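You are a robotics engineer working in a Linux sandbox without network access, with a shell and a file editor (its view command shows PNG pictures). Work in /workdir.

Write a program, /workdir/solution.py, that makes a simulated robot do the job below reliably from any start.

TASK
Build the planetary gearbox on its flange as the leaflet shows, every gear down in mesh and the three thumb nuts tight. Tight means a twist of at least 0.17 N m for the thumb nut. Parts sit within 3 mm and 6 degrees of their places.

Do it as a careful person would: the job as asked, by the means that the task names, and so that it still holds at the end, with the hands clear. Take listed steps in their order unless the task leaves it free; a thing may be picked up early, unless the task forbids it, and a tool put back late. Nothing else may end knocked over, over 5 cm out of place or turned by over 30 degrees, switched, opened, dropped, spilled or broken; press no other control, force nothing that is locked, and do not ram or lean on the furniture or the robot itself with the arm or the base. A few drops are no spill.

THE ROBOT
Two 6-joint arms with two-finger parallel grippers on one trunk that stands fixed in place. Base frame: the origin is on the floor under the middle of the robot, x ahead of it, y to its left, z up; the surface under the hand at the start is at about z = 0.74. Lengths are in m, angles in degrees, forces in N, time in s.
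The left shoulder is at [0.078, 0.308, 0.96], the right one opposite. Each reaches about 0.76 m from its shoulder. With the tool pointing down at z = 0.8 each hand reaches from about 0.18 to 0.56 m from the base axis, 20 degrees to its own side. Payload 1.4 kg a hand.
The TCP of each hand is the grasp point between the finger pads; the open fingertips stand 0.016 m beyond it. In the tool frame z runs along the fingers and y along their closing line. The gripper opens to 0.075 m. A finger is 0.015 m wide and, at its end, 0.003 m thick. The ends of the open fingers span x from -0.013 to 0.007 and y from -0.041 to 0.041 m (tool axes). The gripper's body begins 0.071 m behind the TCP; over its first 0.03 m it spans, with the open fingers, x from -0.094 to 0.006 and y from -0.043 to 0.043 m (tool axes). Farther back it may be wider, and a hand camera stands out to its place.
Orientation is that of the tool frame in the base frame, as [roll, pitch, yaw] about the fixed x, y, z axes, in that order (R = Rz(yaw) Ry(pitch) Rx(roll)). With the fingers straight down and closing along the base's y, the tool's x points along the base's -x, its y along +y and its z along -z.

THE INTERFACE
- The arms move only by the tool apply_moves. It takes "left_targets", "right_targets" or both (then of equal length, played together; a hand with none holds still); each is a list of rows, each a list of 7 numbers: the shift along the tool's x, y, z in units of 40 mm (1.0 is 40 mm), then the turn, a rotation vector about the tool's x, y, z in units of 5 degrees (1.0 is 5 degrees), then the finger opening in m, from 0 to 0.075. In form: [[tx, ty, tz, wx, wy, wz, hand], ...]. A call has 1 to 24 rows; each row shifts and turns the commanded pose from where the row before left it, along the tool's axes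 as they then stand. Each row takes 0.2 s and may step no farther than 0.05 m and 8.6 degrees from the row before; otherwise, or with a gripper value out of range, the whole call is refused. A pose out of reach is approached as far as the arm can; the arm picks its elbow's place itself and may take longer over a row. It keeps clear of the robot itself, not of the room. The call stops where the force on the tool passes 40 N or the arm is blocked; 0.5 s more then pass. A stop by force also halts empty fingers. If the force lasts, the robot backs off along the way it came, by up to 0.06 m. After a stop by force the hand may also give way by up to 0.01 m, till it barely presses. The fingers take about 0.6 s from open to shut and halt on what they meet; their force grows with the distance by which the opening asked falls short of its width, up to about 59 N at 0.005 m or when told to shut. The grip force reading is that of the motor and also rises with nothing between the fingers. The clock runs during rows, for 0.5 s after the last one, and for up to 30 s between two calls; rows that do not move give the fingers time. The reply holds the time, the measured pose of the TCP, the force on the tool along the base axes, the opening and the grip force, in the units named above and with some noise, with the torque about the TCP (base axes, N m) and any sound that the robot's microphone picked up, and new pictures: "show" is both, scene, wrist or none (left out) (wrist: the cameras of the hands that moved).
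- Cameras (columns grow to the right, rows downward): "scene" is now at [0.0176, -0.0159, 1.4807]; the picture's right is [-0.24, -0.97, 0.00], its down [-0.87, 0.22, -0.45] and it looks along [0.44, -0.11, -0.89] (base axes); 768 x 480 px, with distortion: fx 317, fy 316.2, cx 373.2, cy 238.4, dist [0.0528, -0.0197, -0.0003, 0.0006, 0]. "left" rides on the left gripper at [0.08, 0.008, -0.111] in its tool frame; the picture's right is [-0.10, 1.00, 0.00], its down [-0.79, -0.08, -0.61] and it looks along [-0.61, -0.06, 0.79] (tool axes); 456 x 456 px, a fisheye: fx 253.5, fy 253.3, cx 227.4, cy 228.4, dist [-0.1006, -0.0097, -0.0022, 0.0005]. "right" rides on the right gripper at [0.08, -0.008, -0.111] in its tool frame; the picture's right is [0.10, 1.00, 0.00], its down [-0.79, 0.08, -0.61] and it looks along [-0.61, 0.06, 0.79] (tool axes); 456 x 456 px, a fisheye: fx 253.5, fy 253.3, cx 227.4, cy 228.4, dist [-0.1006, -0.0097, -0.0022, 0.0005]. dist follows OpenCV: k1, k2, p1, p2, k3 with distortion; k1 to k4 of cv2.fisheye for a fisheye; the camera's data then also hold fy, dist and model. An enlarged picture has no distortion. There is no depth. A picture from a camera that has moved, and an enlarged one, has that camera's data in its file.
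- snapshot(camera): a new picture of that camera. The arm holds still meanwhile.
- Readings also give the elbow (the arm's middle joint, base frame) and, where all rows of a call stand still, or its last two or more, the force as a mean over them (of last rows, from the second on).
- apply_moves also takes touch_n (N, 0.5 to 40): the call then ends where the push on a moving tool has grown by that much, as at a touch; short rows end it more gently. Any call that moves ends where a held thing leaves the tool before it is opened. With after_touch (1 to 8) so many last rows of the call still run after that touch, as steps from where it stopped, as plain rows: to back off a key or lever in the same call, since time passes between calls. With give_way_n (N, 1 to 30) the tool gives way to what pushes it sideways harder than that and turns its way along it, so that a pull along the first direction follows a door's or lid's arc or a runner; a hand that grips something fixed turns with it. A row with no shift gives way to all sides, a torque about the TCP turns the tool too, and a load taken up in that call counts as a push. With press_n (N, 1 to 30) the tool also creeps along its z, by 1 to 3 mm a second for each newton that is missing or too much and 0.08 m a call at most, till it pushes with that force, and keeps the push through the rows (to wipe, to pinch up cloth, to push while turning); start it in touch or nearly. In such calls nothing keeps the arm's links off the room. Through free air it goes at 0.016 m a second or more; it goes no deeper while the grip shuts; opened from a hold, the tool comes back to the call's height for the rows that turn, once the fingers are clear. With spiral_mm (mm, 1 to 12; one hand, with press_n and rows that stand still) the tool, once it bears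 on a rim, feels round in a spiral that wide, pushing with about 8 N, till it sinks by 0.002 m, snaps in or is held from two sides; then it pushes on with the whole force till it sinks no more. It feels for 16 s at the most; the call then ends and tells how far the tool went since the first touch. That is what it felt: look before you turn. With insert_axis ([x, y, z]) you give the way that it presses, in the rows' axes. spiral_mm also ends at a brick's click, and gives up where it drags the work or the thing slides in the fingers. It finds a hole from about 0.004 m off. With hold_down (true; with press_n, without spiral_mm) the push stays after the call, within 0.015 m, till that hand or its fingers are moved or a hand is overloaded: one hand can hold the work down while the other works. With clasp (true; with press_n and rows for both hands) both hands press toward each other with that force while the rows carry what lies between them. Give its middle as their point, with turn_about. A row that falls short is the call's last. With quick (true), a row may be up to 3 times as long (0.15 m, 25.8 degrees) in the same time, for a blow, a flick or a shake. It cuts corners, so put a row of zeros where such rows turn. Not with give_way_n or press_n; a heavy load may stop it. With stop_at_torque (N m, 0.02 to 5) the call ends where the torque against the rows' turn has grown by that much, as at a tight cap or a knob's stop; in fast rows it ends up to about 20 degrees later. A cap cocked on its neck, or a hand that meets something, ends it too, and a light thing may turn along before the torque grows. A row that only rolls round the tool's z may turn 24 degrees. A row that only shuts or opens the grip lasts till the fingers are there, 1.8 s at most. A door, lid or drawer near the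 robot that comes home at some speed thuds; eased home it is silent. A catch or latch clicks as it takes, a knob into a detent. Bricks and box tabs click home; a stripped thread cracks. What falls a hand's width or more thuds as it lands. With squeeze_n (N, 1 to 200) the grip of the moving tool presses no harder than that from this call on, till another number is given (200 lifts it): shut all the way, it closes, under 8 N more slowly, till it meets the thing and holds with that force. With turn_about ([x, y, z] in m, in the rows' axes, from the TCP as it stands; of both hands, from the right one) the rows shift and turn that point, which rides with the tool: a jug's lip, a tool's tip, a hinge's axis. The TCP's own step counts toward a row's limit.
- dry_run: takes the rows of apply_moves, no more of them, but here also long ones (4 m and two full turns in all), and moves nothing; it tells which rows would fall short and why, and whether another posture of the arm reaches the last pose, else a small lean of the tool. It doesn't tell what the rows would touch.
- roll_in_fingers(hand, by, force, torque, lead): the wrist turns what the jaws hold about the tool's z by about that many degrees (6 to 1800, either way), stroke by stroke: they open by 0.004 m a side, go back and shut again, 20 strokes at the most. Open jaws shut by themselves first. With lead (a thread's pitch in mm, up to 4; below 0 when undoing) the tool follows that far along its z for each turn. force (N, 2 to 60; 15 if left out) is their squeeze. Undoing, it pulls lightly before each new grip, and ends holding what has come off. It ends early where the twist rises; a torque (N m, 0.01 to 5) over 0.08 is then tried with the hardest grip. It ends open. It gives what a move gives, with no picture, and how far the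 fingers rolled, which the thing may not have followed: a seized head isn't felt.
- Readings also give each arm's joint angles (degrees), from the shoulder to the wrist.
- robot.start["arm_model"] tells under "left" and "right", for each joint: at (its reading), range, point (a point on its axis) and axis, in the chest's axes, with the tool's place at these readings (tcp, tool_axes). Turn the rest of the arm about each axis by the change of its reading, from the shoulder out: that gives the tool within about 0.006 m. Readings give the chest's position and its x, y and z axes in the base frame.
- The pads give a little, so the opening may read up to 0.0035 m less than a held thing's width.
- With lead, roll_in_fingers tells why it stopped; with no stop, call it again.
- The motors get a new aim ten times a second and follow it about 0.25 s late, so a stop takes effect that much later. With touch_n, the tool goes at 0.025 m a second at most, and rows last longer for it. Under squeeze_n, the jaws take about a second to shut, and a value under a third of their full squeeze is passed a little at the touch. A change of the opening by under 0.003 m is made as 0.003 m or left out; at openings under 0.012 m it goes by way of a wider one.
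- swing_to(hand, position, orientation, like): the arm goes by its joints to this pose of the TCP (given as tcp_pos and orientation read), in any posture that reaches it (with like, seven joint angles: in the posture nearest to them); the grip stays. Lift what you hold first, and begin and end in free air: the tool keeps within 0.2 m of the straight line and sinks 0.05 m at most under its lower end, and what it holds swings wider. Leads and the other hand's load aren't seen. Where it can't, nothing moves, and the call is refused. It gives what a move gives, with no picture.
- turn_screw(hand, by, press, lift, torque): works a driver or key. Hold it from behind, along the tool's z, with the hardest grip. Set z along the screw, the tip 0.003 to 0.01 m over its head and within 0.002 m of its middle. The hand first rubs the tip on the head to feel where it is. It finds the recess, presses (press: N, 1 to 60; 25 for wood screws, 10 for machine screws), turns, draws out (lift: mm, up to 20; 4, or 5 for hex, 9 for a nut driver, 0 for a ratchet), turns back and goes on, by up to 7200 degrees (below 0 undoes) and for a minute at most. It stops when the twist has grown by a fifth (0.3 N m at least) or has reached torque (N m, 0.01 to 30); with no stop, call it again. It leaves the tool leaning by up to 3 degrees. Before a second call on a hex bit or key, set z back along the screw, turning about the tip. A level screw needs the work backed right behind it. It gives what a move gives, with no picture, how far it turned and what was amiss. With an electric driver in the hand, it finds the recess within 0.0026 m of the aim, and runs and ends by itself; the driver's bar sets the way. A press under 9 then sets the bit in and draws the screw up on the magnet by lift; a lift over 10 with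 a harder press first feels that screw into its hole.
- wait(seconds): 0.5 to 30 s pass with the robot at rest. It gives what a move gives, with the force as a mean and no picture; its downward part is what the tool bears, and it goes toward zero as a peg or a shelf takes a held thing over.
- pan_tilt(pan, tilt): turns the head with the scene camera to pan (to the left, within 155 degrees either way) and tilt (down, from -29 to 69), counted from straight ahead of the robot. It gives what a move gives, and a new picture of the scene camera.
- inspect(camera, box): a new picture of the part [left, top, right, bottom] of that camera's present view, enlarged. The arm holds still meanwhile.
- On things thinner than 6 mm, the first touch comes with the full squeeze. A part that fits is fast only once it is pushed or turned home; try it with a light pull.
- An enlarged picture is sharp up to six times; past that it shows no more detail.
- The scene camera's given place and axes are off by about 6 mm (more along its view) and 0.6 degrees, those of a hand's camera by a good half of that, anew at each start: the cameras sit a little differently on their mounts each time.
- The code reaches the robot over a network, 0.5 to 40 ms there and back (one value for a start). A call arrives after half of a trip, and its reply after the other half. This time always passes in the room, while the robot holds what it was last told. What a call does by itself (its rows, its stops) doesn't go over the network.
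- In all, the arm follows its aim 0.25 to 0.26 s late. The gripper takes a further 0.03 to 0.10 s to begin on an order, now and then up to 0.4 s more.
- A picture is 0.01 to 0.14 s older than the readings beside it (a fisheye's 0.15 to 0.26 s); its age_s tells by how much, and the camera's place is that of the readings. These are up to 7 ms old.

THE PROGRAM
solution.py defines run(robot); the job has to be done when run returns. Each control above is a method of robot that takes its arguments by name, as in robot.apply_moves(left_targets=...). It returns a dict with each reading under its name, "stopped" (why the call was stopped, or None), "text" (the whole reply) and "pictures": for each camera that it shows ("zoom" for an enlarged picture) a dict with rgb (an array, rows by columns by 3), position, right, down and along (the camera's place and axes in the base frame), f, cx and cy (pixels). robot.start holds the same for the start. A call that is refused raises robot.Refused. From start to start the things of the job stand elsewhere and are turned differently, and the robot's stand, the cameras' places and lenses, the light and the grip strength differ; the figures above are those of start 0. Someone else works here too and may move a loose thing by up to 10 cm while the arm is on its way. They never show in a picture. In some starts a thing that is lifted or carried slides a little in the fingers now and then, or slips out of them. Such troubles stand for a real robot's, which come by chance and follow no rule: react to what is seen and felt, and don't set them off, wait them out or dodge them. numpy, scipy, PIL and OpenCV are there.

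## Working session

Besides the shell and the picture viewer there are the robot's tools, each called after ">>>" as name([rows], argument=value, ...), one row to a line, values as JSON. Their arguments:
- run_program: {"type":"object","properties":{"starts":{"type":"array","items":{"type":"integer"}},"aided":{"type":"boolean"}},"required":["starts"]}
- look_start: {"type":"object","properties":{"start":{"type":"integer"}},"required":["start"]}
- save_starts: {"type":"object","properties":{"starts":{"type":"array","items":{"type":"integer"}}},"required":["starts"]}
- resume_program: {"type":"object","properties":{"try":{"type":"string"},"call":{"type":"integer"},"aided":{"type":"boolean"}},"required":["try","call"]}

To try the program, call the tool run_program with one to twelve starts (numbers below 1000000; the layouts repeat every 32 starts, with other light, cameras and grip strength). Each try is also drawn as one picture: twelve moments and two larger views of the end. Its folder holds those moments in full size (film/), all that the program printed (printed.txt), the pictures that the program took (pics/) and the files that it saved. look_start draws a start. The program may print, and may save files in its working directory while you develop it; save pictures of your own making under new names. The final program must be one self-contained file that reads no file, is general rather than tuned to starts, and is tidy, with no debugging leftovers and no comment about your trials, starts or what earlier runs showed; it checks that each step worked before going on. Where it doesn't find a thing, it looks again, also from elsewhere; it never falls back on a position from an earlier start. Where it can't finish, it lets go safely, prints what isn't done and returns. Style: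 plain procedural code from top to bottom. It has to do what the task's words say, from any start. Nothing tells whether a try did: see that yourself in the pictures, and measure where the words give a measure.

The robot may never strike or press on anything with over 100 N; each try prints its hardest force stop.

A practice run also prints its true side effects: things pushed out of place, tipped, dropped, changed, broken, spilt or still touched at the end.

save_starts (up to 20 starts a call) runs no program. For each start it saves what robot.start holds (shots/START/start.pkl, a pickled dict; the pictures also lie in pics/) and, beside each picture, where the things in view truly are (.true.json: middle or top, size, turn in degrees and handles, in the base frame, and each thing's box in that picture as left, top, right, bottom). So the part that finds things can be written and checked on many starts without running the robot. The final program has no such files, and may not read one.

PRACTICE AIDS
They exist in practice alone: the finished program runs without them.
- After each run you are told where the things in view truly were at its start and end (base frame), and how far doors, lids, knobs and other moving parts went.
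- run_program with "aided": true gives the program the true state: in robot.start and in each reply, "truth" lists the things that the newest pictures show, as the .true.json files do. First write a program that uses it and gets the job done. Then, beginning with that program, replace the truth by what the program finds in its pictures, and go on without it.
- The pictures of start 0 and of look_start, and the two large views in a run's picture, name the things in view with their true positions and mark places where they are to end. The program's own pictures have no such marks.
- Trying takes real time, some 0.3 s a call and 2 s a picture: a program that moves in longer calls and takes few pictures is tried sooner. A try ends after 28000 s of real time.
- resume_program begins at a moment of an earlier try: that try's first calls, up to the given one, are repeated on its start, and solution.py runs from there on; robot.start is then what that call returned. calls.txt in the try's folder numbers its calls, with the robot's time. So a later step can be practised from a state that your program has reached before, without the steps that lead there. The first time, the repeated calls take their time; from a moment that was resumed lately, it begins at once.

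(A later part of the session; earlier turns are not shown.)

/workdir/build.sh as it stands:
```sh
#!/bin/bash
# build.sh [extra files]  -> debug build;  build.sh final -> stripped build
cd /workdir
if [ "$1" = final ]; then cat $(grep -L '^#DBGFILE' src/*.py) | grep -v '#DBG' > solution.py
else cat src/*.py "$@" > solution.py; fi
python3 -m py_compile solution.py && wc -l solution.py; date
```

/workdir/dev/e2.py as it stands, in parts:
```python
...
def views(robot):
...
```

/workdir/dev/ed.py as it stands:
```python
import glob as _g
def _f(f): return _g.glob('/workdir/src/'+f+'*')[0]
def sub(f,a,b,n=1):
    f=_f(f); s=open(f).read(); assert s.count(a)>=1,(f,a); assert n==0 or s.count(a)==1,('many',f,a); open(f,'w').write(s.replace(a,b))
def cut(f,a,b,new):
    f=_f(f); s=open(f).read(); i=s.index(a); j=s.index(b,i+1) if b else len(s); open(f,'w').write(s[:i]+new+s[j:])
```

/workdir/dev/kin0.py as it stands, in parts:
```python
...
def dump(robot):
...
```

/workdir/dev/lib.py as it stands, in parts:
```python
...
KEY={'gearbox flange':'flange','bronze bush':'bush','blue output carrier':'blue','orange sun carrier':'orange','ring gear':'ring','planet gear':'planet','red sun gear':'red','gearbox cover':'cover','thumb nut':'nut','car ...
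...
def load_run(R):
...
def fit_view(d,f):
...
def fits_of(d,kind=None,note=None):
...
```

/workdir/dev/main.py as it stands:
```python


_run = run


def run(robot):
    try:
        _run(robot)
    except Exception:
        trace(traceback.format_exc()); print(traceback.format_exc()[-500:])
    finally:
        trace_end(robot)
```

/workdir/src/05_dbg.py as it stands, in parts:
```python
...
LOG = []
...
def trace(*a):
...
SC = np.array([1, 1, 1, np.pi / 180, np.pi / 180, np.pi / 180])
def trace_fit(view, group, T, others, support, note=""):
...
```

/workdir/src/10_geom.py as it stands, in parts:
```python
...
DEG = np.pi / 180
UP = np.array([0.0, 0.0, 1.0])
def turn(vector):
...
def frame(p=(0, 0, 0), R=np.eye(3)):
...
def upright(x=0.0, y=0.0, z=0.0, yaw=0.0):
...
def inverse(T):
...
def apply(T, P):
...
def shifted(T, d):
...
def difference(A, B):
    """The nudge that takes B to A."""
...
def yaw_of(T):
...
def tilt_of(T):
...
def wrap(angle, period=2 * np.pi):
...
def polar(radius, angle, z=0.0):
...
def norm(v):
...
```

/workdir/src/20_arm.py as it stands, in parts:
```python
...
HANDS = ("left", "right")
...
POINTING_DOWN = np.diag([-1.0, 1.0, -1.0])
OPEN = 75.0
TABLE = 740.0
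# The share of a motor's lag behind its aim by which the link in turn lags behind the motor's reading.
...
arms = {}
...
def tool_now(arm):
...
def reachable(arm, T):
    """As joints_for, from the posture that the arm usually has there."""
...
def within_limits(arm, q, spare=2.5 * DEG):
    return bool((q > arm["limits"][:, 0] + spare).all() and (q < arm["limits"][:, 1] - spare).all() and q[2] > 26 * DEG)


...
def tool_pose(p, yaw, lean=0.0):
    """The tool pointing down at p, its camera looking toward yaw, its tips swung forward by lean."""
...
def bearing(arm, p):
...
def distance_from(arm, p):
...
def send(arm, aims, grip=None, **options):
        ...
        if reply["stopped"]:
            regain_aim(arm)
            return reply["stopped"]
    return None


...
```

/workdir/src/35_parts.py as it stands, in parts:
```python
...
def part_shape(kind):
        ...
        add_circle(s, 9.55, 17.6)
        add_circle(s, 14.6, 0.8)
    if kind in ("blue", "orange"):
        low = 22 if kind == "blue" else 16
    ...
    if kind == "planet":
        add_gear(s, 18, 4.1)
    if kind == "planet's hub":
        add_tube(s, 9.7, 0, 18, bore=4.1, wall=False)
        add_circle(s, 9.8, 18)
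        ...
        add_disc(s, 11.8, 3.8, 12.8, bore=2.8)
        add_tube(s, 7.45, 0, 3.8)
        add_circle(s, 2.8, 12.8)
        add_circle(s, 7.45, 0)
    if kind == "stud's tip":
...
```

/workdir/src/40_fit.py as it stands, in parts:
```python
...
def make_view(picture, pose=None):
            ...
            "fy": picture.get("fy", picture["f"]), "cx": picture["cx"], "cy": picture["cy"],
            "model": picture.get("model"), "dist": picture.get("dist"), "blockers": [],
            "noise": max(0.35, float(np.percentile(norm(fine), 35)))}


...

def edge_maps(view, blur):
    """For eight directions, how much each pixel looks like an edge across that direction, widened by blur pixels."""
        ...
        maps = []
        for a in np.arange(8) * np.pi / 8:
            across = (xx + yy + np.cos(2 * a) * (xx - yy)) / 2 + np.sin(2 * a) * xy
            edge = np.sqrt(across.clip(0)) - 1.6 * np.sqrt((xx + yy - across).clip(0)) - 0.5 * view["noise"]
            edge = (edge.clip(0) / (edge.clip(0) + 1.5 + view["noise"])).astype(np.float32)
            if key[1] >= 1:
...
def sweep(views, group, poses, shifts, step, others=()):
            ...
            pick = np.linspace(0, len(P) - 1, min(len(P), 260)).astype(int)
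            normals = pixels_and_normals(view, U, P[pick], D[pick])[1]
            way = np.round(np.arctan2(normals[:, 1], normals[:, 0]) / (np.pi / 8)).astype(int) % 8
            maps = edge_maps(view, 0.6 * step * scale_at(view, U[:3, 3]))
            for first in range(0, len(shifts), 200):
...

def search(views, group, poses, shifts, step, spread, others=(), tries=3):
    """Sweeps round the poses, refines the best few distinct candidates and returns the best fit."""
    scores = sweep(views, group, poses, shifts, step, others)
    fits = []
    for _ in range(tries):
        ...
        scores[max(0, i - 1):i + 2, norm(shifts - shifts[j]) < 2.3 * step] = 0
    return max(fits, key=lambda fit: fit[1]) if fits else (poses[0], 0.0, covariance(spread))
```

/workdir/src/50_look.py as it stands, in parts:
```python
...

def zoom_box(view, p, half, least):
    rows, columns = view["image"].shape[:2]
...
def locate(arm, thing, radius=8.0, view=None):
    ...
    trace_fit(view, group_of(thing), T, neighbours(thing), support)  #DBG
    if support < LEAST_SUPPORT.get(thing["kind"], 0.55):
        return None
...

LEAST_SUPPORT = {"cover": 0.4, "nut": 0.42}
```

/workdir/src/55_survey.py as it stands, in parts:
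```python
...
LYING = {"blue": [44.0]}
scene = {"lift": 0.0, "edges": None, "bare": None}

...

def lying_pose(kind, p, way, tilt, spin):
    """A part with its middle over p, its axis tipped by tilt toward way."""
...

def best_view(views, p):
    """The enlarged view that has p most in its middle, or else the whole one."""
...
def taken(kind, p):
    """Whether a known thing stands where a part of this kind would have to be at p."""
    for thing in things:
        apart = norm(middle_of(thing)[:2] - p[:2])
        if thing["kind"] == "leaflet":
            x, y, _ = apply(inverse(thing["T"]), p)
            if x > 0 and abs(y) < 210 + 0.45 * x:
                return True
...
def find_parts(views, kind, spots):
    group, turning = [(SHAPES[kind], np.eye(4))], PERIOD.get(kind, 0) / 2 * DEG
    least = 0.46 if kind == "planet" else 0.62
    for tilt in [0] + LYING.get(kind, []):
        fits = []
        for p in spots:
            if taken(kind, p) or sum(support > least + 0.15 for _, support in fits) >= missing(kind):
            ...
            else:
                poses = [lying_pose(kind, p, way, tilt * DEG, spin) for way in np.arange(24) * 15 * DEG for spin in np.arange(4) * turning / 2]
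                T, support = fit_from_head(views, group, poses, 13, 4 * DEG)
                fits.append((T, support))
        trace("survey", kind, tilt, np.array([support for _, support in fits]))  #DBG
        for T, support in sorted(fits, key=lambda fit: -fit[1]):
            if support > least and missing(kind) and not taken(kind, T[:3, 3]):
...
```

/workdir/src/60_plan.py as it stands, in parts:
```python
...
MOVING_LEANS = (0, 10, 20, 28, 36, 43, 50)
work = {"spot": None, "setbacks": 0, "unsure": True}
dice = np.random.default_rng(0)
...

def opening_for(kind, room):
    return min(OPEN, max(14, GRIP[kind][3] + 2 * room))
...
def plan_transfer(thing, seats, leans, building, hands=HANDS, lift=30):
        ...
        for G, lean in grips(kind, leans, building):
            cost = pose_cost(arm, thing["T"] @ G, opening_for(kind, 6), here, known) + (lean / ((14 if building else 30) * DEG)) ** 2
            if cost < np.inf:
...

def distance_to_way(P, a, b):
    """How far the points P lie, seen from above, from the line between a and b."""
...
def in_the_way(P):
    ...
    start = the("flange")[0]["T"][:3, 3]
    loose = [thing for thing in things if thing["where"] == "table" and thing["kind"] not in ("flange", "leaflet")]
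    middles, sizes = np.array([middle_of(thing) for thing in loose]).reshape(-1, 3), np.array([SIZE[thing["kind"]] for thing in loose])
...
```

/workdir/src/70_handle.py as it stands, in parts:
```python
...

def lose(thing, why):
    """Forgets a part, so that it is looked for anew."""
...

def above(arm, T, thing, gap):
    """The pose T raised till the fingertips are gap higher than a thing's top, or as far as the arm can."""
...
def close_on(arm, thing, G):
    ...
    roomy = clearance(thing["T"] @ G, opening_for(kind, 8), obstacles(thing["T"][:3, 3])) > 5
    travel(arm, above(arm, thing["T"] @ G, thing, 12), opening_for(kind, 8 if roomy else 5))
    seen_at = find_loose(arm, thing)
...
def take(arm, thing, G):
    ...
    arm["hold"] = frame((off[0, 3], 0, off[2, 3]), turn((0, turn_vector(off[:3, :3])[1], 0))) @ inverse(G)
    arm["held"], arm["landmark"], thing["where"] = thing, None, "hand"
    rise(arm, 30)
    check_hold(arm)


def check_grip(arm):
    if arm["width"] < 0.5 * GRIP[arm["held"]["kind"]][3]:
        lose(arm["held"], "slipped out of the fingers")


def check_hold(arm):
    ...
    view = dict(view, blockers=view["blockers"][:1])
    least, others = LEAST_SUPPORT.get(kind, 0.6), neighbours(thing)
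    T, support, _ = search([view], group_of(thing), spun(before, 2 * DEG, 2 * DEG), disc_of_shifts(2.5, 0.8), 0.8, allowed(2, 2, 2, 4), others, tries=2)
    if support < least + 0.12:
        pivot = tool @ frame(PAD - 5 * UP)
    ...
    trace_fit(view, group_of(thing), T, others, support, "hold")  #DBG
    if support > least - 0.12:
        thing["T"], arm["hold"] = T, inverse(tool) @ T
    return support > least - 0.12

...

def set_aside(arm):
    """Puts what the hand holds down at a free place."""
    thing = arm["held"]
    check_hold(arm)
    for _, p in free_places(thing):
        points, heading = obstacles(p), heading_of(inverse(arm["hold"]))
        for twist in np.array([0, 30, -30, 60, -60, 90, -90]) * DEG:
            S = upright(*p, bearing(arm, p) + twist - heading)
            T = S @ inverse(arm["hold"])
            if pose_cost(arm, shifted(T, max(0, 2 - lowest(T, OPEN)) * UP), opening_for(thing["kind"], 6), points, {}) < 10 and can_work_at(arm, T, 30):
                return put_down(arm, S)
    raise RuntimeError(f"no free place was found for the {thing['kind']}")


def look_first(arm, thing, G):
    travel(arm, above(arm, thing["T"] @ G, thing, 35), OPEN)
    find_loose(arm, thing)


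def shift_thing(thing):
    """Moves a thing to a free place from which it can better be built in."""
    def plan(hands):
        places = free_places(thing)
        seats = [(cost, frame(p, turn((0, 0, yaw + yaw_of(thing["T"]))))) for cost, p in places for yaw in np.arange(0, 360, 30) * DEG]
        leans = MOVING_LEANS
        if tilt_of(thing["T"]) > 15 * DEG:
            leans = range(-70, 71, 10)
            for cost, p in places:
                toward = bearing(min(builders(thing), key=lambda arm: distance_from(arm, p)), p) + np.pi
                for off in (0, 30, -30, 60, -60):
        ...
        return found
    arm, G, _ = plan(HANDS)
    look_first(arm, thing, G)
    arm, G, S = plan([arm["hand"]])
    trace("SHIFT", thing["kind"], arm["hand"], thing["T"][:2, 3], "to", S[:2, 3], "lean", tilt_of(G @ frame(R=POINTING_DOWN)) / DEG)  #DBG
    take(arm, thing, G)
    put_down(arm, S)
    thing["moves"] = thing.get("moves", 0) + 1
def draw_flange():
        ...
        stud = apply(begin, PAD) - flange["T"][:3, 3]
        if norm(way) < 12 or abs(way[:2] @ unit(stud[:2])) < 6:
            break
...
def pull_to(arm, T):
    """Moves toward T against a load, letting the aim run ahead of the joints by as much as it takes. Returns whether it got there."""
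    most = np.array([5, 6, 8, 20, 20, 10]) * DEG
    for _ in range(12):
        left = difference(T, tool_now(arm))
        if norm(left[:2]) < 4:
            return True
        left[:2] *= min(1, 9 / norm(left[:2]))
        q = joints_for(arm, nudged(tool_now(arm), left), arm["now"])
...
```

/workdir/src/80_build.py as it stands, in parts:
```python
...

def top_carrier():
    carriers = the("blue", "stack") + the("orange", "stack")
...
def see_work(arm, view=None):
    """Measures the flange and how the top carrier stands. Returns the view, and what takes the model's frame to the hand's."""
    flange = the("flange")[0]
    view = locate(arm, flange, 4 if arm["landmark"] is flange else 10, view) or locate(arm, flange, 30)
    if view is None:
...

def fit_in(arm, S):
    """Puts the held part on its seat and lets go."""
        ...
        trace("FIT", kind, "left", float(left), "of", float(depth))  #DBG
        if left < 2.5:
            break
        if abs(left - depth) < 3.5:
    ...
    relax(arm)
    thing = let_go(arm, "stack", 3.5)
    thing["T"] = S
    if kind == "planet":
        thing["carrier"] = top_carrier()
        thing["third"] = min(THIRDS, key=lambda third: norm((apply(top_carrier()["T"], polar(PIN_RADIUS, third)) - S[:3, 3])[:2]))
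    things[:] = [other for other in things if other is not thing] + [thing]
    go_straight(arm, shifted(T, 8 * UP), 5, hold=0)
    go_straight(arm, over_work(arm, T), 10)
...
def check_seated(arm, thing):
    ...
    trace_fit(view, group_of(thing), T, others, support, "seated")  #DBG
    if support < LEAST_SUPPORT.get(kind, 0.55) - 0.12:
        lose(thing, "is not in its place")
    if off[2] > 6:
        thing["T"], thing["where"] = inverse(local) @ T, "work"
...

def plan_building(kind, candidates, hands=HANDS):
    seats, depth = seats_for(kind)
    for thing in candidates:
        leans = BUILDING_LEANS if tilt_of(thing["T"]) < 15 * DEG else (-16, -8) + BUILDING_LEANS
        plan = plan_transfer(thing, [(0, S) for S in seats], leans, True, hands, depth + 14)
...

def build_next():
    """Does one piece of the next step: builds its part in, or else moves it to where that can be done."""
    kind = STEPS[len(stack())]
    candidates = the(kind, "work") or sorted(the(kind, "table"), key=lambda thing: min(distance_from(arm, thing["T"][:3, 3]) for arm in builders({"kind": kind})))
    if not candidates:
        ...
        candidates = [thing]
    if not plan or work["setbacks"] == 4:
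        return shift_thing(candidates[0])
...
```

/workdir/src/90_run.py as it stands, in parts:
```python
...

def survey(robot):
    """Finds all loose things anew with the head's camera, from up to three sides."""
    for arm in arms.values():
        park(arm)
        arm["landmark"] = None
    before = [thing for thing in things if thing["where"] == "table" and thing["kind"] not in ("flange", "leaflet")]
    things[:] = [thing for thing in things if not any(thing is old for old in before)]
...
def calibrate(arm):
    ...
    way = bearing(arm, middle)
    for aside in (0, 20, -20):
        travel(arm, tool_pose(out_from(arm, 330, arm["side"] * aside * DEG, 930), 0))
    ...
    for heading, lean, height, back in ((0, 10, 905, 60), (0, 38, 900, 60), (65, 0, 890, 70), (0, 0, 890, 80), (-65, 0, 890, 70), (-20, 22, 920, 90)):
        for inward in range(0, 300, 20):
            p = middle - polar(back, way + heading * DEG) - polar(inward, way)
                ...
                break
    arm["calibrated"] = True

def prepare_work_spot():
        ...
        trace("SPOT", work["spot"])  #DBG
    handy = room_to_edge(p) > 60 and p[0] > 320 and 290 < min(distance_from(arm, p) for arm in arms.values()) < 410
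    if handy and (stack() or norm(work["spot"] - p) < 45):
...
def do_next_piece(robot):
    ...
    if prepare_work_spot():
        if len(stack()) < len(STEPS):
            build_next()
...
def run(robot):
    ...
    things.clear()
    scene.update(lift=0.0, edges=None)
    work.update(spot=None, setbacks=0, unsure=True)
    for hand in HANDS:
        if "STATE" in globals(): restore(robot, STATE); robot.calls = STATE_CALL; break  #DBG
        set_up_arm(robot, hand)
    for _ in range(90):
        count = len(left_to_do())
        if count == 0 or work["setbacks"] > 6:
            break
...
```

```bash
cd /workdir && python3 - <<'E'
exec(open('dev/ed.py').read())
sub('35','add_gear(s, 18, 4.1)','add_gear(s, 18, 4.25)')
sub('35','add_tube(s, 9.7, 0, 18, bore=4.1, wall=False)','add_tube(s, 9.7, 0, 18, bore=4.25, wall=False)')
sub('35','''        add_tube(s, 7.45, 0, 3.8)
        add_circle(s, 2.8, 12.8)
        add_circle(s, 7.45, 0)''','''        add_disc(s, 7.45, 0, 3.8)
        for z in (0, 12.8):
            add_circle(s, 2.8, z)''')
sub('35','''        add_circle(s, 14.6, 0.8)''','''        add_circle(s, 14.6, 0.8)
        add_circle(s, 8.3, 0)''')
sub('20','q[2] > 26 * DEG','q[2] > 29 * DEG')
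# edge maps: wipe explained edges
sub('40','''"blockers": [],
''','''"blockers": [], "unexplained": [1] * 8,
''')
sub('40','''        for a in np.arange(8) * np.pi / 8:
''','''        for a, unexplained in zip(np.arange(8) * np.pi / 8, view["unexplained"]):
''')
sub('40','''            edge = (edge.clip(0) / (edge.clip(0) + 1.5 + view["noise"])).astype(np.float32)''','''            edge = (unexplained * edge.clip(0) / (edge.clip(0) + 1.5 + view["noise"])).astype(np.float32)''')
sub('40','''            normals = pixels_and_normals(view, U, P[pick], D[pick])[1]
            way = np.round(np.arctan2(normals[:, 1], normals[:, 0]) / (np.pi / 8)).astype(int) % 8
''','''            way = direction_of(pixels_and_normals(view, U, P[pick], D[pick])[1])
''')
sub('40','''def edge_maps(view, blur):''','''def direction_of(normals):
    return np.round(np.arctan2(normals[:, 1], normals[:, 0]) / (np.pi / 8)).astype(int) % 8


def edge_maps(view, blur):''')
# survey
sub('55','''scene = {"lift": 0.0, "edges": None, "bare": None}''','''scene = {"lift": 0.0, "edges": None, "bare": None, "spots": {}, "empty": []}''')
sub('55','''    least = 0.46 if kind == "planet" else 0.62
''','''    least = 0.46 if kind == "planet" else 0.62
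    built = [(SHAPES[thing["kind"]], thing["T"]) for thing in the("flange") + stack()]
    spots = scene["spots"][kind] = [p for p in spots if seen(views[0], p[None] + 9 * UP, built)[0]]
''')
sub('55','''        for T, support in sorted(fits, key=lambda fit: -fit[1]):''','''        fits = [(T, support - 0.12 * sum(other == kind and norm((T[:3, 3] - p)[:2]) < 15 for other, p in scene["empty"])) for T, support in fits]
        for T, support in sorted(fits, key=lambda fit: -fit[1]):''')
sub('60','''work = {"spot": None, "setbacks": 0, "unsure": True}''','''# How far from upright a part may be let go and still come to stand.
LEEWAY = {"blue": 5, "orange": 12}
work = {"spot": None, "setbacks": 0, "unsure": True, "lost": []}''')
sub('60','''def opening_for(kind, room):''','''def all_grips(kind):
    """As grips, from all sides, for a part that does not stand."""
    radius, middle = GRIP[kind][0], np.mean(GRIP[kind][1:3]) + 4.5
    for heading in (np.arange(15, 360, 30) if kind == "planet" else np.arange(5, 360, 10)) * DEG:
        for way in (heading + 90 * DEG, heading - 90 * DEG) if radius else (0,):
            for lean in np.arange(-170, 181, 10) * DEG:
                for height in middle + np.array([0, -3, 3]):
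                    yield tool_pose(polar(radius, way, height), heading, lean) @ frame((-2.5, 0, -12)), lean


def room_round(thing):
    return 3.5 if thing["where"] == "work" else 6


def opening_for(kind, room):''')
sub('60','''thing["T"] @ G, opening_for(kind, 6), here, known)''','''thing["T"] @ G, opening_for(kind, room_round(thing)), here, known)''')
sub('60','''def distance_to_way(''','''def resting_pose(kind, p, R):
    """A part turned by R, with its middle over p and its lowest point on the table."""
    middle = R @ UP * HEIGHT[kind] / 2
    return frame((p[0] - middle[0], p[1] - middle[1], TABLE - (SHAPES[kind]["skin"] @ R.T)[:, 2].min()), R)


def plan_righting(thing, hands):
    """As plan_transfer, for standing a part up at a free place, or else for laying it there with its top toward the arm."""
    kind, options, known = thing["kind"], [], {}
    here, leeway, lying = obstacles(thing["T"][:3, 3]), LEEWAY.get(kind, 22) * DEG, min(tilt_of(thing["T"]), 90 * DEG)
    for G, lean in all_grips(kind):
        T = thing["T"] @ G
        for hand in hands if T[2, 2] < -0.5 and abs(T[2, 1]) < 0.45 else ():
            cost = pose_cost(arms[hand], T, opening_for(kind, room_round(thing)), here, known) + (T[2, 1] / 0.2) ** 2 + (T[2, 0] / 0.5) ** 2 + whim()
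            for last_lean in np.arange(-40, 41, 10) * DEG if cost < np.inf else ():
                left = abs(wrap(last_lean - lean))
                extra = 2 * (left / leeway) ** 2 if left < leeway else 14 + abs(left - lying) / (2 * DEG)
                if extra < 22:
                    options.append((cost + extra + (last_lean / (30 * DEG)) ** 2, hand, G, last_lean, left < leeway))
    places, best = [(cost, p, obstacles(p, thing)) for cost, p in free_places(thing)[:30]], (np.inf, None)
    for cost, hand, G, lean, stands in sorted(options, key=lambda option: option[0]):
        arm = arms[hand]
        if cost + 1 > best[0]:
            break
        for extra, p, there in places if can_work_at(arm, thing["T"] @ G, 30) else ():
            for twist in np.arange(-90, 91, 30) * DEG if cost + extra < best[0] else ():
                S = resting_pose(kind, p, (tool_pose(p, bearing(arm, p) + twist, lean) @ inverse(G))[:3, :3])
                astray = 0 if stands else abs(wrap(np.arctan2(S[1, 2], S[0, 2]) - bearing(arm, p) - np.pi))
                total = cost + extra + astray / (30 * DEG) + pose_cost(arm, S @ G, opening_for(kind, 6), there, known)
                if total < best[0] and can_work_at(arm, S @ G, 30):
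                    best = (total, (arm, G, S))
    return best[1]


def distance_to_way(''')
cut('60','def resting_pose','def plan_righting','')
cut('55','def lying_pose','def best_view','''def resting_pose(kind, p, R):
    """A part turned by R, with its middle over p and its lowest point on the table."""
    middle = R @ UP * HEIGHT[kind] / 2
    return frame((p[0] - middle[0], p[1] - middle[1], TABLE - (SHAPES[kind]["skin"] @ R.T)[:, 2].min()), R)


def lying_poses(kind, p, tilts, step):
    """A part at p with its axis tipped by each of the tilts, every way and turned every way, about step degrees apart."""
    return [resting_pose(kind, p, turn((0, 0, way)) @ turn((0, tilt, 0)) @ turn((0, 0, spin))) for tilt in np.array(tilts) * DEG
            for way in np.linspace(0, 2 * np.pi, max(1, round(360 / step * np.sin(tilt))), endpoint=False)
            for spin in np.arange(0, PERIOD.get(kind, 1), 30 if kind in ("blue", "orange") and tilt % np.pi else 15) * DEG]


''')
sub('55','''                poses = [lying_pose(kind, p, way, tilt * DEG, spin) for way in np.arange(24) * 15 * DEG for spin in np.arange(4) * turning / 2]
                T, support = fit_from_head(views, group, poses, 13, 4 * DEG)
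                fits.append((T, support))''','''                fits.append(fit_from_head(views, group, lying_poses(kind, p, [tilt], 10), 13, 4 * DEG))''')
# handling
cut('70','def lose(','def above(','''def forget(thing):
    """Notes that a part has to be looked for anew, first round where it was last."""
    for arm in arms.values():
        if arm["held"] is thing:
            thing["T"], arm["held"] = tool_now(arm) @ arm["hold"], None
    if thing["kind"] != "flange":
        things[:] = [other for other in things if other is not thing]
        work["lost"].append(thing)
        scene["empty"] += [(thing["kind"], thing["T"][:3, 3])] * (thing["where"] == "table")


def lose(thing, why):
    forget(thing)
    raise RuntimeError(f"the {thing['kind']} {why}")


def stands(thing):
    return thing["where"] == "table" and tilt_of(thing["T"]) < DEG


def find_loose(arm, thing):
    """Measures a thing that is not held, whether it stands on the table or not. Returns its pose as the hand sees it."""
    if stands(thing):
        view = locate(arm, thing, 8 if arm["landmark"] is thing else 14) or locate(arm, thing, 35)
        if view is None:
            lose(thing, "is not where it was")
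        return level(view["seen at"]) @ frame((view["seen at"][2, 3] - TABLE) * UP)
    view = look(arm, middle_of(thing), max(SIZE[thing["kind"]], HEIGHT[thing["kind"]] * 0.6) + 14)
    poses = spun(thing["T"], PERIOD.get(thing["kind"], 0) / 2 * DEG, 10 * DEG)
    T, _, _ = search([view], group_of(thing), poses, disc_of_shifts(12, 2), 2, allowed(8, 4, 8, 8), neighbours(thing), 5)
    T, support, _ = refine([view], group_of(thing), T, T, allowed(8, 4, 8, 8), neighbours(thing))
    if thing["kind"] not in PERIOD:
        T = T @ upright(yaw=yaw_of(inverse(T) @ thing["T"]))
    trace("find", thing["kind"], support, difference(T, thing["T"]) / SC, "tilt", tilt_of(T) / DEG)  #DBG
    trace_fit(view, group_of(thing), T, neighbours(thing), support, "find")  #DBG
    if support < LEAST_SUPPORT:
        lose(thing, "is not where it was")
    thing["T"] = T
    return T


''')
sub('70','''opening_for(kind, 8 if roomy else 5))''','''opening_for(kind, 8 if roomy else min(5, room_round(thing))))''')
sub('70','''    arm["held"], arm["landmark"], thing["where"] = thing, None, "hand"
    rise(arm, 30)
    check_hold(arm)


def check_grip(arm):
    if arm["width"] < 0.5 * GRIP[arm["held"]["kind"]][3]:
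        lose(arm["held"], "slipped out of the fingers")
''','''    height = max(30, STUD_TOP + 8 - apply(seen_at, SHAPES[thing["kind"]]["skin"])[:, 2].min() + TABLE) if thing["where"] == "work" else 30
    arm["held"], arm["landmark"], thing["where"] = thing, None, "hand"
    rise(arm, height)
    check_hold(arm)


def has_slipped(arm):
    return arm["width"] < 0.3 * GRIP[arm["held"]["kind"]][3]


def check_grip(arm):
    if has_slipped(arm):
        lose(arm["held"], "slipped out of the fingers")
''')
sub('70','''    least, others = LEAST_SUPPORT.get(kind, 0.6), neighbours(thing)
''','''    others = neighbours(thing)
''')
sub('70','if support < least + 0.12:','if support < LEAST_SUPPORT + 0.15:')
sub('70','''    if support > least - 0.12:
        thing["T"], arm["hold"] = T, inverse(tool) @ T
    return support > least - 0.12''','''    if support > LEAST_SUPPORT - 0.1:
        thing["T"], arm["hold"] = T, inverse(tool) @ T
    return support > LEAST_SUPPORT - 0.1''')
sub('70','''    thing["T"] = S
    rise(arm, HEIGHT[kind] - GRIP[kind][2] + 20)''','''    thing["T"] = level(S) if tilt_of(S) < LEEWAY.get(kind, 22) * DEG else S
    rise(arm, HEIGHT[kind] - GRIP[kind][2] + 20)''')
cut('70','def set_aside','def look_first','''def set_aside(arm):
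    """Puts what the hand holds down at a free place, upright if the hand can lean that far."""
    thing = arm["held"]
    check_hold(arm)
    G = inverse(arm["hold"])
    lean = np.arctan2(G[2, 0], -G[2, 2])
    for share in (1, 0.5, 0):
        for _, p in free_places(thing):
            points = obstacles(p)
            for twist in np.array([0, 30, -30, 60, -60, 90, -90]) * DEG:
                S = resting_pose(thing["kind"], p, (tool_pose(p, bearing(arm, p) + twist, share * lean) @ arm["hold"])[:3, :3])
                T = shifted(S @ G, np.clip(2 - lowest(S @ G, OPEN), 0, 5) * UP)
                if pose_cost(arm, T, opening_for(thing["kind"], 6), points, {}) < 10 and can_work_at(arm, T, 30):
                    return put_down(arm, S)
    raise RuntimeError(f"no free place was found for the {thing['kind']}")


''')
cut('70','    def plan(hands):','    arm, G, _ = plan(HANDS)','''    def plan(hands):
        seats = [(cost, upright(*p, yaw + yaw_of(thing["T"]))) for cost, p in free_places(thing) for yaw in np.arange(0, 360, 30) * DEG]
        found = tilt_of(thing["T"]) < 15 * DEG and plan_transfer(thing, seats, MOVING_LEANS, False, hands)
        found = found or plan_righting(thing, hands)
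        if found is None:
            raise RuntimeError(f"no way was found to move the {thing['kind']}")
        return found
''')
sub('70','''    arm, G, S = plan([arm["hand"]])
''','''    arm, G, S = plan([arm["hand"]])
''')
sub('70','''tilt_of(G @ frame(R=POINTING_DOWN)) / DEG)  #DBG
    take(arm, thing, G)
    put_down''','''tilt_of(G @ frame(R=POINTING_DOWN)) / DEG, "tilt", tilt_of(thing["T"]) / DEG, "to", tilt_of(S) / DEG)  #DBG
    take(arm, thing, G)
    put_down''')
sub('70','if norm(way) < 12 or','if norm(way) < 22 or')
sub('70','''    most = np.array([5, 6, 8, 20, 20, 10]) * DEG
    for _ in range(12):
        left = difference(T, tool_now(arm))
        if norm(left[:2]) < 4:
            return True
''','''    most, distances = np.array([5, 6, 8, 20, 20, 10]) * DEG, [np.inf] * 4
    for _ in range(12):
        left = difference(T, tool_now(arm))
        distances.append(norm(left[:2]))
        if distances[-1] < 4:
            return True
        if distances[-5] - distances[-1] < 2:
            break
''')
cut('50','\n\nLEAST_SUPPORT =',None,'')
sub('50','''def zoom_box(''','''LEAST_SUPPORT = 0.55


def zoom_box(''')
sub('50','LEAST_SUPPORT.get(thing["kind"], 0.55)','LEAST_SUPPORT')
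sub('80','LEAST_SUPPORT.get(kind, 0.55) - 0.12','LEAST_SUPPORT - 0.12')
sub('80','''        if left < 2.5:
''','''        if left < (4.5 if kind in ("planet", "orange", "red") else 2.5):
''')
sub('80','''    thing = let_go(arm, "stack", 3.5)
    thing["T"] = S
    if kind == "planet":
        thing["carrier"] = top_carrier()
        thing["third"] = min(THIRDS, key=lambda third: norm((apply(top_carrier()["T"], polar(PIN_RADIUS, third)) - S[:3, 3])[:2]))
    things[:] = [other for other in things if other is not thing] + [thing]
''','''    thing = let_go(arm, "work", 3.5)
    note_built(thing, S)
''')
sub('80','''def fit_in(arm, S):''','''def note_built(thing, S):
    thing["T"], thing["where"] = S, "stack"
    if thing["kind"] == "planet":
        thing["carrier"] = top_carrier()
        thing["third"] = min(THIRDS, key=lambda third: norm((apply(top_carrier()["T"], polar(PIN_RADIUS, third)) - S[:3, 3])[:2]))
    things[:] = [other for other in things if other is not thing] + [thing]


def fit_in(arm, S):''')
sub('80','if off[2] > 6:','if off[2] > 4.5:')
sub('80','''    if not plan or work["setbacks"] == 4:''','''    if not plan or (whim() > 6.5 and stands(candidates[0])):''')
sub('80','''    kind = STEPS[len(stack())]
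    candidates''','''    kind = next_kind()
    candidates''')
sub('80','''def top_carrier():''','''def next_kind():
    return (STEPS + [None])[len(stack())]


def top_carrier():''')
sub('80','''        leans = BUILDING_LEANS if tilt_of(thing["T"]) < 15 * DEG else (-16, -8) + BUILDING_LEANS''','''        leans = BUILDING_LEANS if stands(thing) else (-16, -8) + BUILDING_LEANS''')
open('src/87_hunt.py','w').write('''

# ---------------------------------------------------------------- looking for parts that have dropped or been moved

def look_from(arm, p, heading, lean, height, back):
    """Takes the hand to a pose so far back from p, or as near to that as it can. Returns whether there was one."""
    way = bearing(arm, p)
    for inward in sorted(range(-100, 300, 20), key=abs):
        spot = p - polar(back, way + heading * DEG) - polar(inward, way)
        T = tool_pose((spot[0], spot[1], height), way + heading * DEG, lean * DEG)
        if reachable(arm, T) is not None and clearance(T, OPEN, obstacles()) > 30:
            travel(arm, T, OPEN)
            return True
    return False


def known_bodies(view, p, local):
    """The shapes of the known things round p, with their poses as a view shows them."""
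    bodies = []
    for thing in things:
        if thing["kind"] != "leaflet" and norm((thing["T"][:3, 3] - p)[:2]) < 170:
            T = local @ thing["T"]
            if thing["where"] != "stack" and thing["kind"] != "flange":
                fit, support, _ = search([view], group_of(thing), spun(T, 10 * DEG, 5 * DEG), disc_of_shifts(9, 2), 2, allowed(5, 3, 1, 8), tries=2)
                T = fit if support > LEAST_SUPPORT else T
            bodies.append((SHAPES[thing["kind"]], T))
    return bodies


def without(view, bodies):
    """The view with the edges that the bodies explain left out of its edge maps."""
    unexplained = np.ones((8,) + view["image"].shape[:2], np.uint8)
    for s, T in bodies:
        pixels, normals = pixels_and_normals(view, T, *visible_edges(view, [(s, np.eye(4))], T, [body for body in bodies if body[1] is not T]))
        for near in (-1, 0, 1):
            unexplained[((direction_of(normals) + near) % 8, *np.round(pixels).astype(int).T[::-1])] = 0
    return dict({key: value for key, value in view.items() if isinstance(key, str)},
                unexplained=[cv2.erode(layer, np.ones((5, 5))) for layer in unexplained])


def fit_anyhow(view, kind, p, radius, top, bodies):
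    """Finds a part in any pose within radius of p, on the table or on things up to the height top."""
    group, step, best = [(SHAPES[kind], np.eye(4))], max(2.5, SIZE[kind] / 10), (None, 0)
    shifts = disc_of_shifts(radius, step, np.linspace(0, top, int(top * SIZE[kind] / step / 250 + 1.7)))
    view, loose = without(view, bodies), allowed(10, 25, 15, 15)
    flat, tipped = ([0], np.arange(1, 5) * 22.5) if kind == "planet" else ([0, 180], np.arange(1, 8) * 22.5)
    for tilts in (flat, tipped):
        for T, _, _ in candidates([view], group, lying_poses(kind, p, tilts, 22.5), shifts, step, loose, bodies, 6 if tilts is flat else 14):
            T, support, _ = refine([view], group, T, T, loose, bodies)
            apart = [apply(T, UP * HEIGHT[kind] / 2) - apply(U, UP * HEIGHT[kind] / 2) for s, U in bodies if s["kind"] == kind]
            shown = len(visible_edges(view, group, T, bodies)[0]) / max(1, len(visible_edges(dict(view, blockers=[]), group, T)[0]))
            if not any(norm(d[:2]) < 0.9 * SIZE[kind] and abs(d[2]) < 0.7 * HEIGHT[kind] for d in apart) and shown > 0.4:
                best = max(best, (T, support), key=lambda fit: fit[1])
        if best[1] > LEAST_SUPPORT + 0.25:
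            break
    return best


def note_found(arm, kind, T, local):
    """Measures a part that was just found, and notes whether it is at home, on the table or on something else."""
    thing = add_thing(kind, T @ frame(HEIGHT[kind] * UP, POINTING_DOWN) if kind == "planet" and T[2, 2] < -0.1 else T)
    thing["where"] = "work"
    thing["T"] = T = inverse(local) @ find_loose(arm, thing)
    seat = nearest_seat(kind, T)[0] if kind == next_kind() else frame()
    if norm((T - seat)[:2, 3]) < 5 and T[2, 3] - seat[2, 3] < 5 and tilt_of(T) < 7 * DEG:
        note_built(thing, seat)
    elif apply(T, SHAPES[kind]["skin"])[:, 2].min() < TABLE + 7 and norm((middle_of(thing) - middle_of(the("flange")[0]))[:2]) > 55 + SIZE[kind]:
        thing["T"], thing["where"] = level(T) if tilt_of(T) < 6 * DEG else T, "table"
    trace("FOUND", kind, thing["where"], T[:3, 3], "tilt", tilt_of(T) / DEG)  #DBG


def hunt(kind, p, radius, sides):
    """Looks with a hand's camera, from so many sides, for a missing part within radius of p."""
    arm = min(arms.values(), key=lambda arm: distance_from(arm, p))
    flange, p = the("flange")[0], np.r_[p[:2], TABLE]
    by_work = norm((flange["T"][:3, 3] - p)[:2]) < radius + 70
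    top = 20 if not by_work else STUD_TOP if SIZE[kind] > 25 else max([20] + [thing["T"][2, 3] + HEIGHT[thing["kind"]] - TABLE for thing in stack()])
    for heading, lean, back in ((0, 0, -40), (50, 15, 10), (-50, 25, 40))[:sides]:
        if missing(kind) and look_from(arm, p, heading, lean, 900, back):
            local = see_work(arm)[1] if by_work else np.eye(4)
            view = look(arm, p + top / 2 * UP, radius + SIZE[kind])
            bodies = known_bodies(view, p, local)
            T, support = fit_anyhow(view, kind, p, radius, top, bodies)
            trace("HUNT", kind, p[:2], "top", top, "sup", support, *([] if T is None else [T[:3, 3], "tilt", tilt_of(T) / DEG]))  #DBG
            LOG.append(dict(kind="hunt", n=view["number"], pose=view["pose"], what=kind, p=p, radius=radius, top=top, bodies=[(s["kind"], U) for s, U in bodies], blockers=[(None, view["blockers"][0][1])], T=T, support=support))  #DBG
            if support > LEAST_SUPPORT + 0.05:
                note_found(arm, kind, T, local)


def find_again(robot):
    """After a setback, finds the parts again: round where one was lost, with the head's camera, then wherever that shows a likely patch."""
    lost, work["lost"] = work["lost"], []
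    for thing in lost:
        hunt(thing["kind"], middle_of(thing), 65, 1 if thing["where"] == "table" else 2)
    survey(robot)
    for arm in arms.values():
        if not arm["calibrated"]:
            calibrate(arm)
    for kind in GRIP:
        for p in [p for p in scene["spots"].get(kind, []) if not taken(kind, p)][:4] if missing(kind) else ():
            hunt(kind, p, 30, 1)
        for p in [middle_of(thing) for thing in lost if thing["kind"] == kind] + [middle_of(the("flange")[0])] if missing(kind) else ():
            hunt(kind, p, 80, 3)
''')
sub('40','''def search(views, group, poses, shifts, step, spread, others=(), tries=3):
    """Sweeps round the poses, refines the best few distinct candidates and returns the best fit."""
    scores = sweep(views, group, poses, shifts, step, others)
    fits = []''','''def candidates(views, group, poses, shifts, step, spread, others, tries):
    """Sweeps round the poses and refines the best few distinct candidates."""
    scores = sweep(views, group, poses, shifts, step, others if norm(shifts[:, :2]).max() < 29 else ())
    fits = []''')
sub('40','''    return max(fits, key=lambda fit: fit[1]) if fits else (poses[0], 0.0, covariance(spread))''','''    return fits


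def search(views, group, poses, shifts, step, spread, others=(), tries=3):
    fits = candidates(views, group, poses, shifts, step, spread, others, tries)
    return max(fits, key=lambda fit: fit[1], default=(poses[0], 0.0, covariance(spread)))''')
sub('80','''def plan_building(kind, candidates, hands=HANDS):
    seats, depth = seats_for(kind)
    for thing in candidates:''','''def plan_building(kind, parts, hands=HANDS):
    seats, depth = seats_for(kind)
    for thing in parts:''')
s=open('src/80_build.py').read(); i=s.index('def build_next'); open('src/80_build.py','w').write(s[:i]+s[i:].replace('candidates','parts'))
# run
sub('90','''if thing["where"] == "table" and thing["kind"] not in ("flange", "leaflet")]''','''if stands(thing) and thing["kind"] not in ("flange", "leaflet")]''')
cut('90','''    flange = the("flange")[0]
    middle = middle_of(flange)''','''    for aside in''','''    flange = the("flange")[0]
''')
cut('90','''        for inward in range(0, 300, 20):''','''    arm["calibrated"] = True''','''        if look_from(arm, middle_of(flange), heading, lean, height, back):
            locate(arm, flange)
''')
sub('90','''    handy = room''','''    for thing in things:
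        if thing["where"] == "work" and thing["kind"] != next_kind():
            shift_thing(thing)
            return False
    handy = room''')
sub('90','''            regain_aim(arm)
            if not arm["held"] and''','''            regain_aim(arm)
            if arm["held"] and has_slipped(arm):
                forget(arm["held"])
            if not arm["held"] and arm["width"] > 2 and''')
sub('90','''        survey(robot)
        work["unsure"] = False
    for arm in arms.values():
        if not arm["calibrated"]:
            calibrate(arm)
''','''        find_again(robot)
        work["unsure"] = False
''')
sub('90','if len(stack()) < len(STEPS):','if next_kind():')
sub('90','''scene.update(lift=0.0, edges=None)''','''scene.update(lift=0.0, edges=None, spots={}, empty=[])''')
sub('90','''unsure=True)
    for hand''','''unsure=True, lost=[])
    for hand''')
sub('90','range(90)','range(150)')
sub('90','work["setbacks"] > 6','work["setbacks"] > 10')
E
./build.sh dev/main.py; grep -n 'LEAST_SUPPORT\|lying_pose\b' src/*.py | cut -c1-140
```

```text
2379 solution.py
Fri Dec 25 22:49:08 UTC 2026
src/50_look.py:5:LEAST_SUPPORT = 0.55
src/50_look.py:105:    if support < LEAST_SUPPORT:
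src/70_handle.py:60:    if support < LEAST_SUPPORT:
src/70_handle.py:130:    if support < LEAST_SUPPORT + 0.15:
src/70_handle.py:139:    if support > LEAST_SUPPORT - 0.1:
src/70_handle.py:141:    return support > LEAST_SUPPORT - 0.1
src/80_build.py:181:    if support < LEAST_SUPPORT - 0.12:
src/87_hunt.py:25:                T = fit if support > LEAST_SUPPORT else T
src/87_hunt.py:54:        if best[1] > LEAST_SUPPORT + 0.25:
src/87_hunt.py:86:            if support > LEAST_SUPPORT + 0.05:
```

```bash
cd /workdir && python3 - <<'E'
exec(open('dev/ed.py').read())
cut('70','def has_slipped','def check_grip','')
sub('70','if has_slipped(arm):','if arm["width"] < EMPTY:')
sub('90','if arm["held"] and has_slipped(arm):','if arm["held"] and arm["width"] < EMPTY:')
sub('90','arm["width"] > 2 and','arm["width"] > EMPTY and')
sub('20','OPEN = 75.0\n','OPEN, EMPTY = 75.0, 2.5\n')
E
cat > dev/t_sup.py <<'E'
import sys; sys.path.insert(0,'/workdir/dev')
exec(open('/workdir/dev/lib.py').read())
rng=np.random.default_rng(0); res={}
for s in map(int,sys.argv[1:]):
    d=load_run('023_start%d'%s); p={e['n']:e for e in d['pics']}
    for f in fits_of(d):
        k=f['group'][0][0]
        if f['note'] not in ('','hold','seated') or len(f['group'])>1 and k!='flange' or rng.random()>(0.08 if k=='flange' else 0.25 if k=='planet' else 0.5): continue
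        if k in('blue','orange') and f['note']=='' and f['T'][2,3]>743 and tilt_of(f['T'])<.1: continue
        tr=[norm(np.array(t['centre'][:2])*1000-f['T'][:2,3]) for t in p[f['n']]['truth'] or [] if KEY.get(t['name'])==k]
        v,g,o=fit_view(d,f)
        T,sup,_=search([v],g,spun(f['T'],4*DEG,4*DEG),disc_of_shifts(3,1.5),1.5,allowed(3,3,1.5,5),o,2)
        true=f['support']>0.33 and tr and min(tr)<25
        res.setdefault((k,f['note'],bool(true)),[]).append((sup,s,f['n']))
        if f['note']=='' and true:
            U=shifted(f['T'],polar(SIZE[k]*.6+12,rng.random()*6.3))
            res.setdefault((k,'off',False),[]).append((search([v],g,spun(U,8*DEG,4*DEG),disc_of_shifts(6,1.5),1.5,allowed(3,3,1,5),o,3)[1],s,f['n']))
pickle.dump(res,open('/tmp/sup_%s.pkl'%sys.argv[1],'wb'))
E
(python3 dev/t_sup.py 0 1 2 3 4 5 & python3 dev/t_sup.py 6 7 8 9 10 11; wait); python3 - <<'E'
import pickle,numpy as np
a=pickle.load(open('/tmp/sup_0.pkl','rb'))
for k,v in pickle.load(open('/tmp/sup_6.pkl','rb')).items(): a.setdefault(k,[]).extend(v)
for k,v in sorted(a.items()):
    v=sorted(v); print(k,len(v),'min %.2f (%d:%d) med %.2f max %.2f (%d:%d)'%(*v[0],v[len(v)//2][0],*v[-1]))
E
```

```text
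('blue', '', True) 23 min 0.80 (5:44) med 0.86 max 0.89 (10:58)
('blue', 'hold', True) 24 min 0.81 (10:65) med 0.85 max 0.88 (3:45)
('blue', 'off', False) 23 min 0.12 (2:47) med 0.23 max 0.35 (7:59)
('blue', 'seated', True) 5 min 0.81 (10:72) med 0.85 max 0.88 (11:56)
('bush', '', True) 20 min 0.43 (9:53) med 0.91 max 0.95 (11:35)
('bush', 'hold', True) 28 min 0.82 (7:47) med 0.93 max 0.96 (4:37)
('bush', 'off', False) 20 min 0.17 (8:41) med 0.29 max 0.45 (9:63)
('bush', 'seated', True) 5 min 0.88 (10:57) med 0.93 max 0.94 (2:42)
('cover', '', False) 3 min 0.19 (7:24) med 0.21 max 0.28 (7:25)
('cover', '', True) 28 min 0.76 (7:34) med 0.80 max 0.87 (9:287)
('cover', 'hold', True) 24 min 0.81 (7:191) med 0.86 max 0.89 (11:27)
('cover', 'off', False) 28 min 0.15 (9:25) med 0.22 max 0.29 (3:24)
('cover', 'seated', True) 5 min 0.77 (2:179) med 0.81 max 0.83 (5:188)
('flange', '', True) 74 min 0.66 (4:206) med 0.80 max 0.91 (0:12)
('flange', 'off', False) 74 min 0.16 (8:65) med 0.24 max 0.34 (10:18)
('nut', '', False) 8 min 0.70 (6:257) med 0.75 max 0.79 (10:229)
('nut', '', True) 39 min 0.43 (4:252) med 0.79 max 0.90 (4:261)
('nut', 'hold', False) 16 min 0.77 (6:254) med 0.85 max 0.88 (9:315)
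('nut', 'hold', True) 33 min 0.79 (4:288) med 0.83 max 0.96 (4:283)
('nut', 'off', False) 39 min 0.19 (9:303) med 0.29 max 0.42 (4:282)
('nut', 'seated', False) 1 min 0.93 (5:205) med 0.93 max 0.93 (5:205)
('nut', 'seated', True) 7 min 0.85 (5:196) med 0.92 max 0.93 (9:311)
('orange', '', False) 1 min 0.26 (4:95) med 0.26 max 0.26 (4:95)
('orange', '', True) 22 min 0.84 (7:117) med 0.87 max 0.90 (2:100)
('orange', 'hold', True) 27 min 0.83 (6:106) med 0.86 max 0.89 (1:115)
('orange', 'off', False) 22 min 0.16 (0:116) med 0.20 max 0.31 (8:100)
('orange', 'seated', True) 4 min 0.82 (10:137) med 0.86 max 0.90 (3:92)
('planet', '', False) 2 min 0.14 (1:134) med 0.53 max 0.53 (3:161)
('planet', '', True) 94 min 0.60 (2:138) med 0.85 max 0.92 (0:137)
('planet', 'hold', True) 70 min 0.78 (5:87) med 0.85 max 0.94 (10:189)
('planet', 'off', False) 94 min 0.17 (0:179) med 0.30 max 0.47 (9:216)
('planet', 'seated', True) 14 min 0.66 (7:97) med 0.78 max 0.84 (0:115)
('red', '', True) 14 min 0.72 (1:186) med 0.77 max 0.84 (6:211)
('red', 'hold', True) 32 min 0.65 (7:177) med 0.74 max 0.84 (8:162)
('red', 'off', False) 14 min 0.18 (1:186) med 0.24 max 0.36 (6:211)
('red', 'seated', True) 6 min 0.75 (7:188) med 0.82 max 0.85 (0:219)
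('ring', '', False) 2 min 0.21 (2:56) med 0.31 max 0.31 (2:57)
('ring', '', True) 36 min 0.80 (9:158) med 0.90 max 0.93 (6:60)
('ring', 'hold', True) 47 min 0.86 (1:123) med 0.89 max 0.93 (9:161)
('ring', 'off', False) 36 min 0.17 (2:65) med 0.24 max 0.37 (9:158)
('ring', 'seated', True) 10 min 0.78 (10:159) med 0.87 max 0.90 (0:79)
```

```bash
cd /workdir && python3 dev/multi.py 4 380 023/9:53 023/9:54 023/4:252 023/2:138; grep -E ' p(52|53|54) ' runs/023_start9/log.txt | cut -c1-170;  grep -E ' p(250|251|252) ' runs/023_start4/log.txt | cut -c1-170
```

```text
 314.6 p52  locate right flange sup 0.85 miss [-0.83  0.43 -0.79 -0.09  0.15 -0.26] surprise 0.63 radius 28.73
 314.6 p52     left [-0.18 -0.11 -0.2  -0.04  0.04  0.  ] T [ 425.21 -135.39] 13.06
 314.6 p52  CHECKPOINT 247 built 0
 316.6 p52     travel right 75 0 spare 12.36 rows 17 [395.66 269.54 803.96]
 322.1 p53  locate right bush sup 0.38 miss [ 4.54 10.65 -0.17 -0.04  0.02  0.  ] surprise 12.27 radius 14.00
 322.1 p54  locate right bush sup 0.47 miss [ 4.56 10.89 -0.36 -0.06  0.03 -0.  ] surprise 13.03 radius 35.00
 322.1 p54  SETBACK the bush is not where it was ['run', 'do_next_piece', 'build_next', 'shift_thing', 'look_first', 'find_loose', 'lose']
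 327.4 p54     travel right 0 0 spare 9.66 rows 25 [ 161.13 -517.51  960.  ]
1325.4 p250 locate right nut sup 0.50 miss [-4.43  0.74 -0.08 -0.02  0.01 -0.  ] surprise 2.00 radius 14.00
1325.4 p250    left [-0.24  0.08 -0.29 -0.01  0.04  0.01] T [ 659.26 -260.25] 0.02
1325.4 p250 SHIFT nut right [ 659.26 -260.25] to [330. -26.] lean 43.00
1326.8 p250    travel right 0 0 spare 2.00 rows 5 [ 648.36 -263.17  776.16]
1329.8 p251 locate right nut sup 0.34 miss [-6.07 -2.96 -0.03  0.    0.01  0.  ] surprise 26.79 radius 8.00
1329.8 p252 locate right nut sup 0.43 miss [-6.78 -1.68  0.18 -0.01 -0.03  0.  ] surprise 29.86 radius 35.00
1329.8 p252    left [-0.51 -0.19 -0.78 -0.01  0.1  -0.02] T [ 658.93 -260.4 ] 0.01
1334.3 p252    settled 1 [ 1.13  0.25 -0.36  0.21 -0.26 -0.41]
1335.8 p252 grip nut width 0.00 squeeze 38.60 [-0.81 -1.14  0.5  -0.2   0.19  0.4 ]
1337.4 p252 SETBACK the fingers did not close on the nut ['run', 'do_next_piece', 'build_next', 'shift_thing', 'take', 'close_on']
1343.7 p252    travel right 0 0 spare 70.64 rows 17 [ 161.43 -517.61  960.  ]
```

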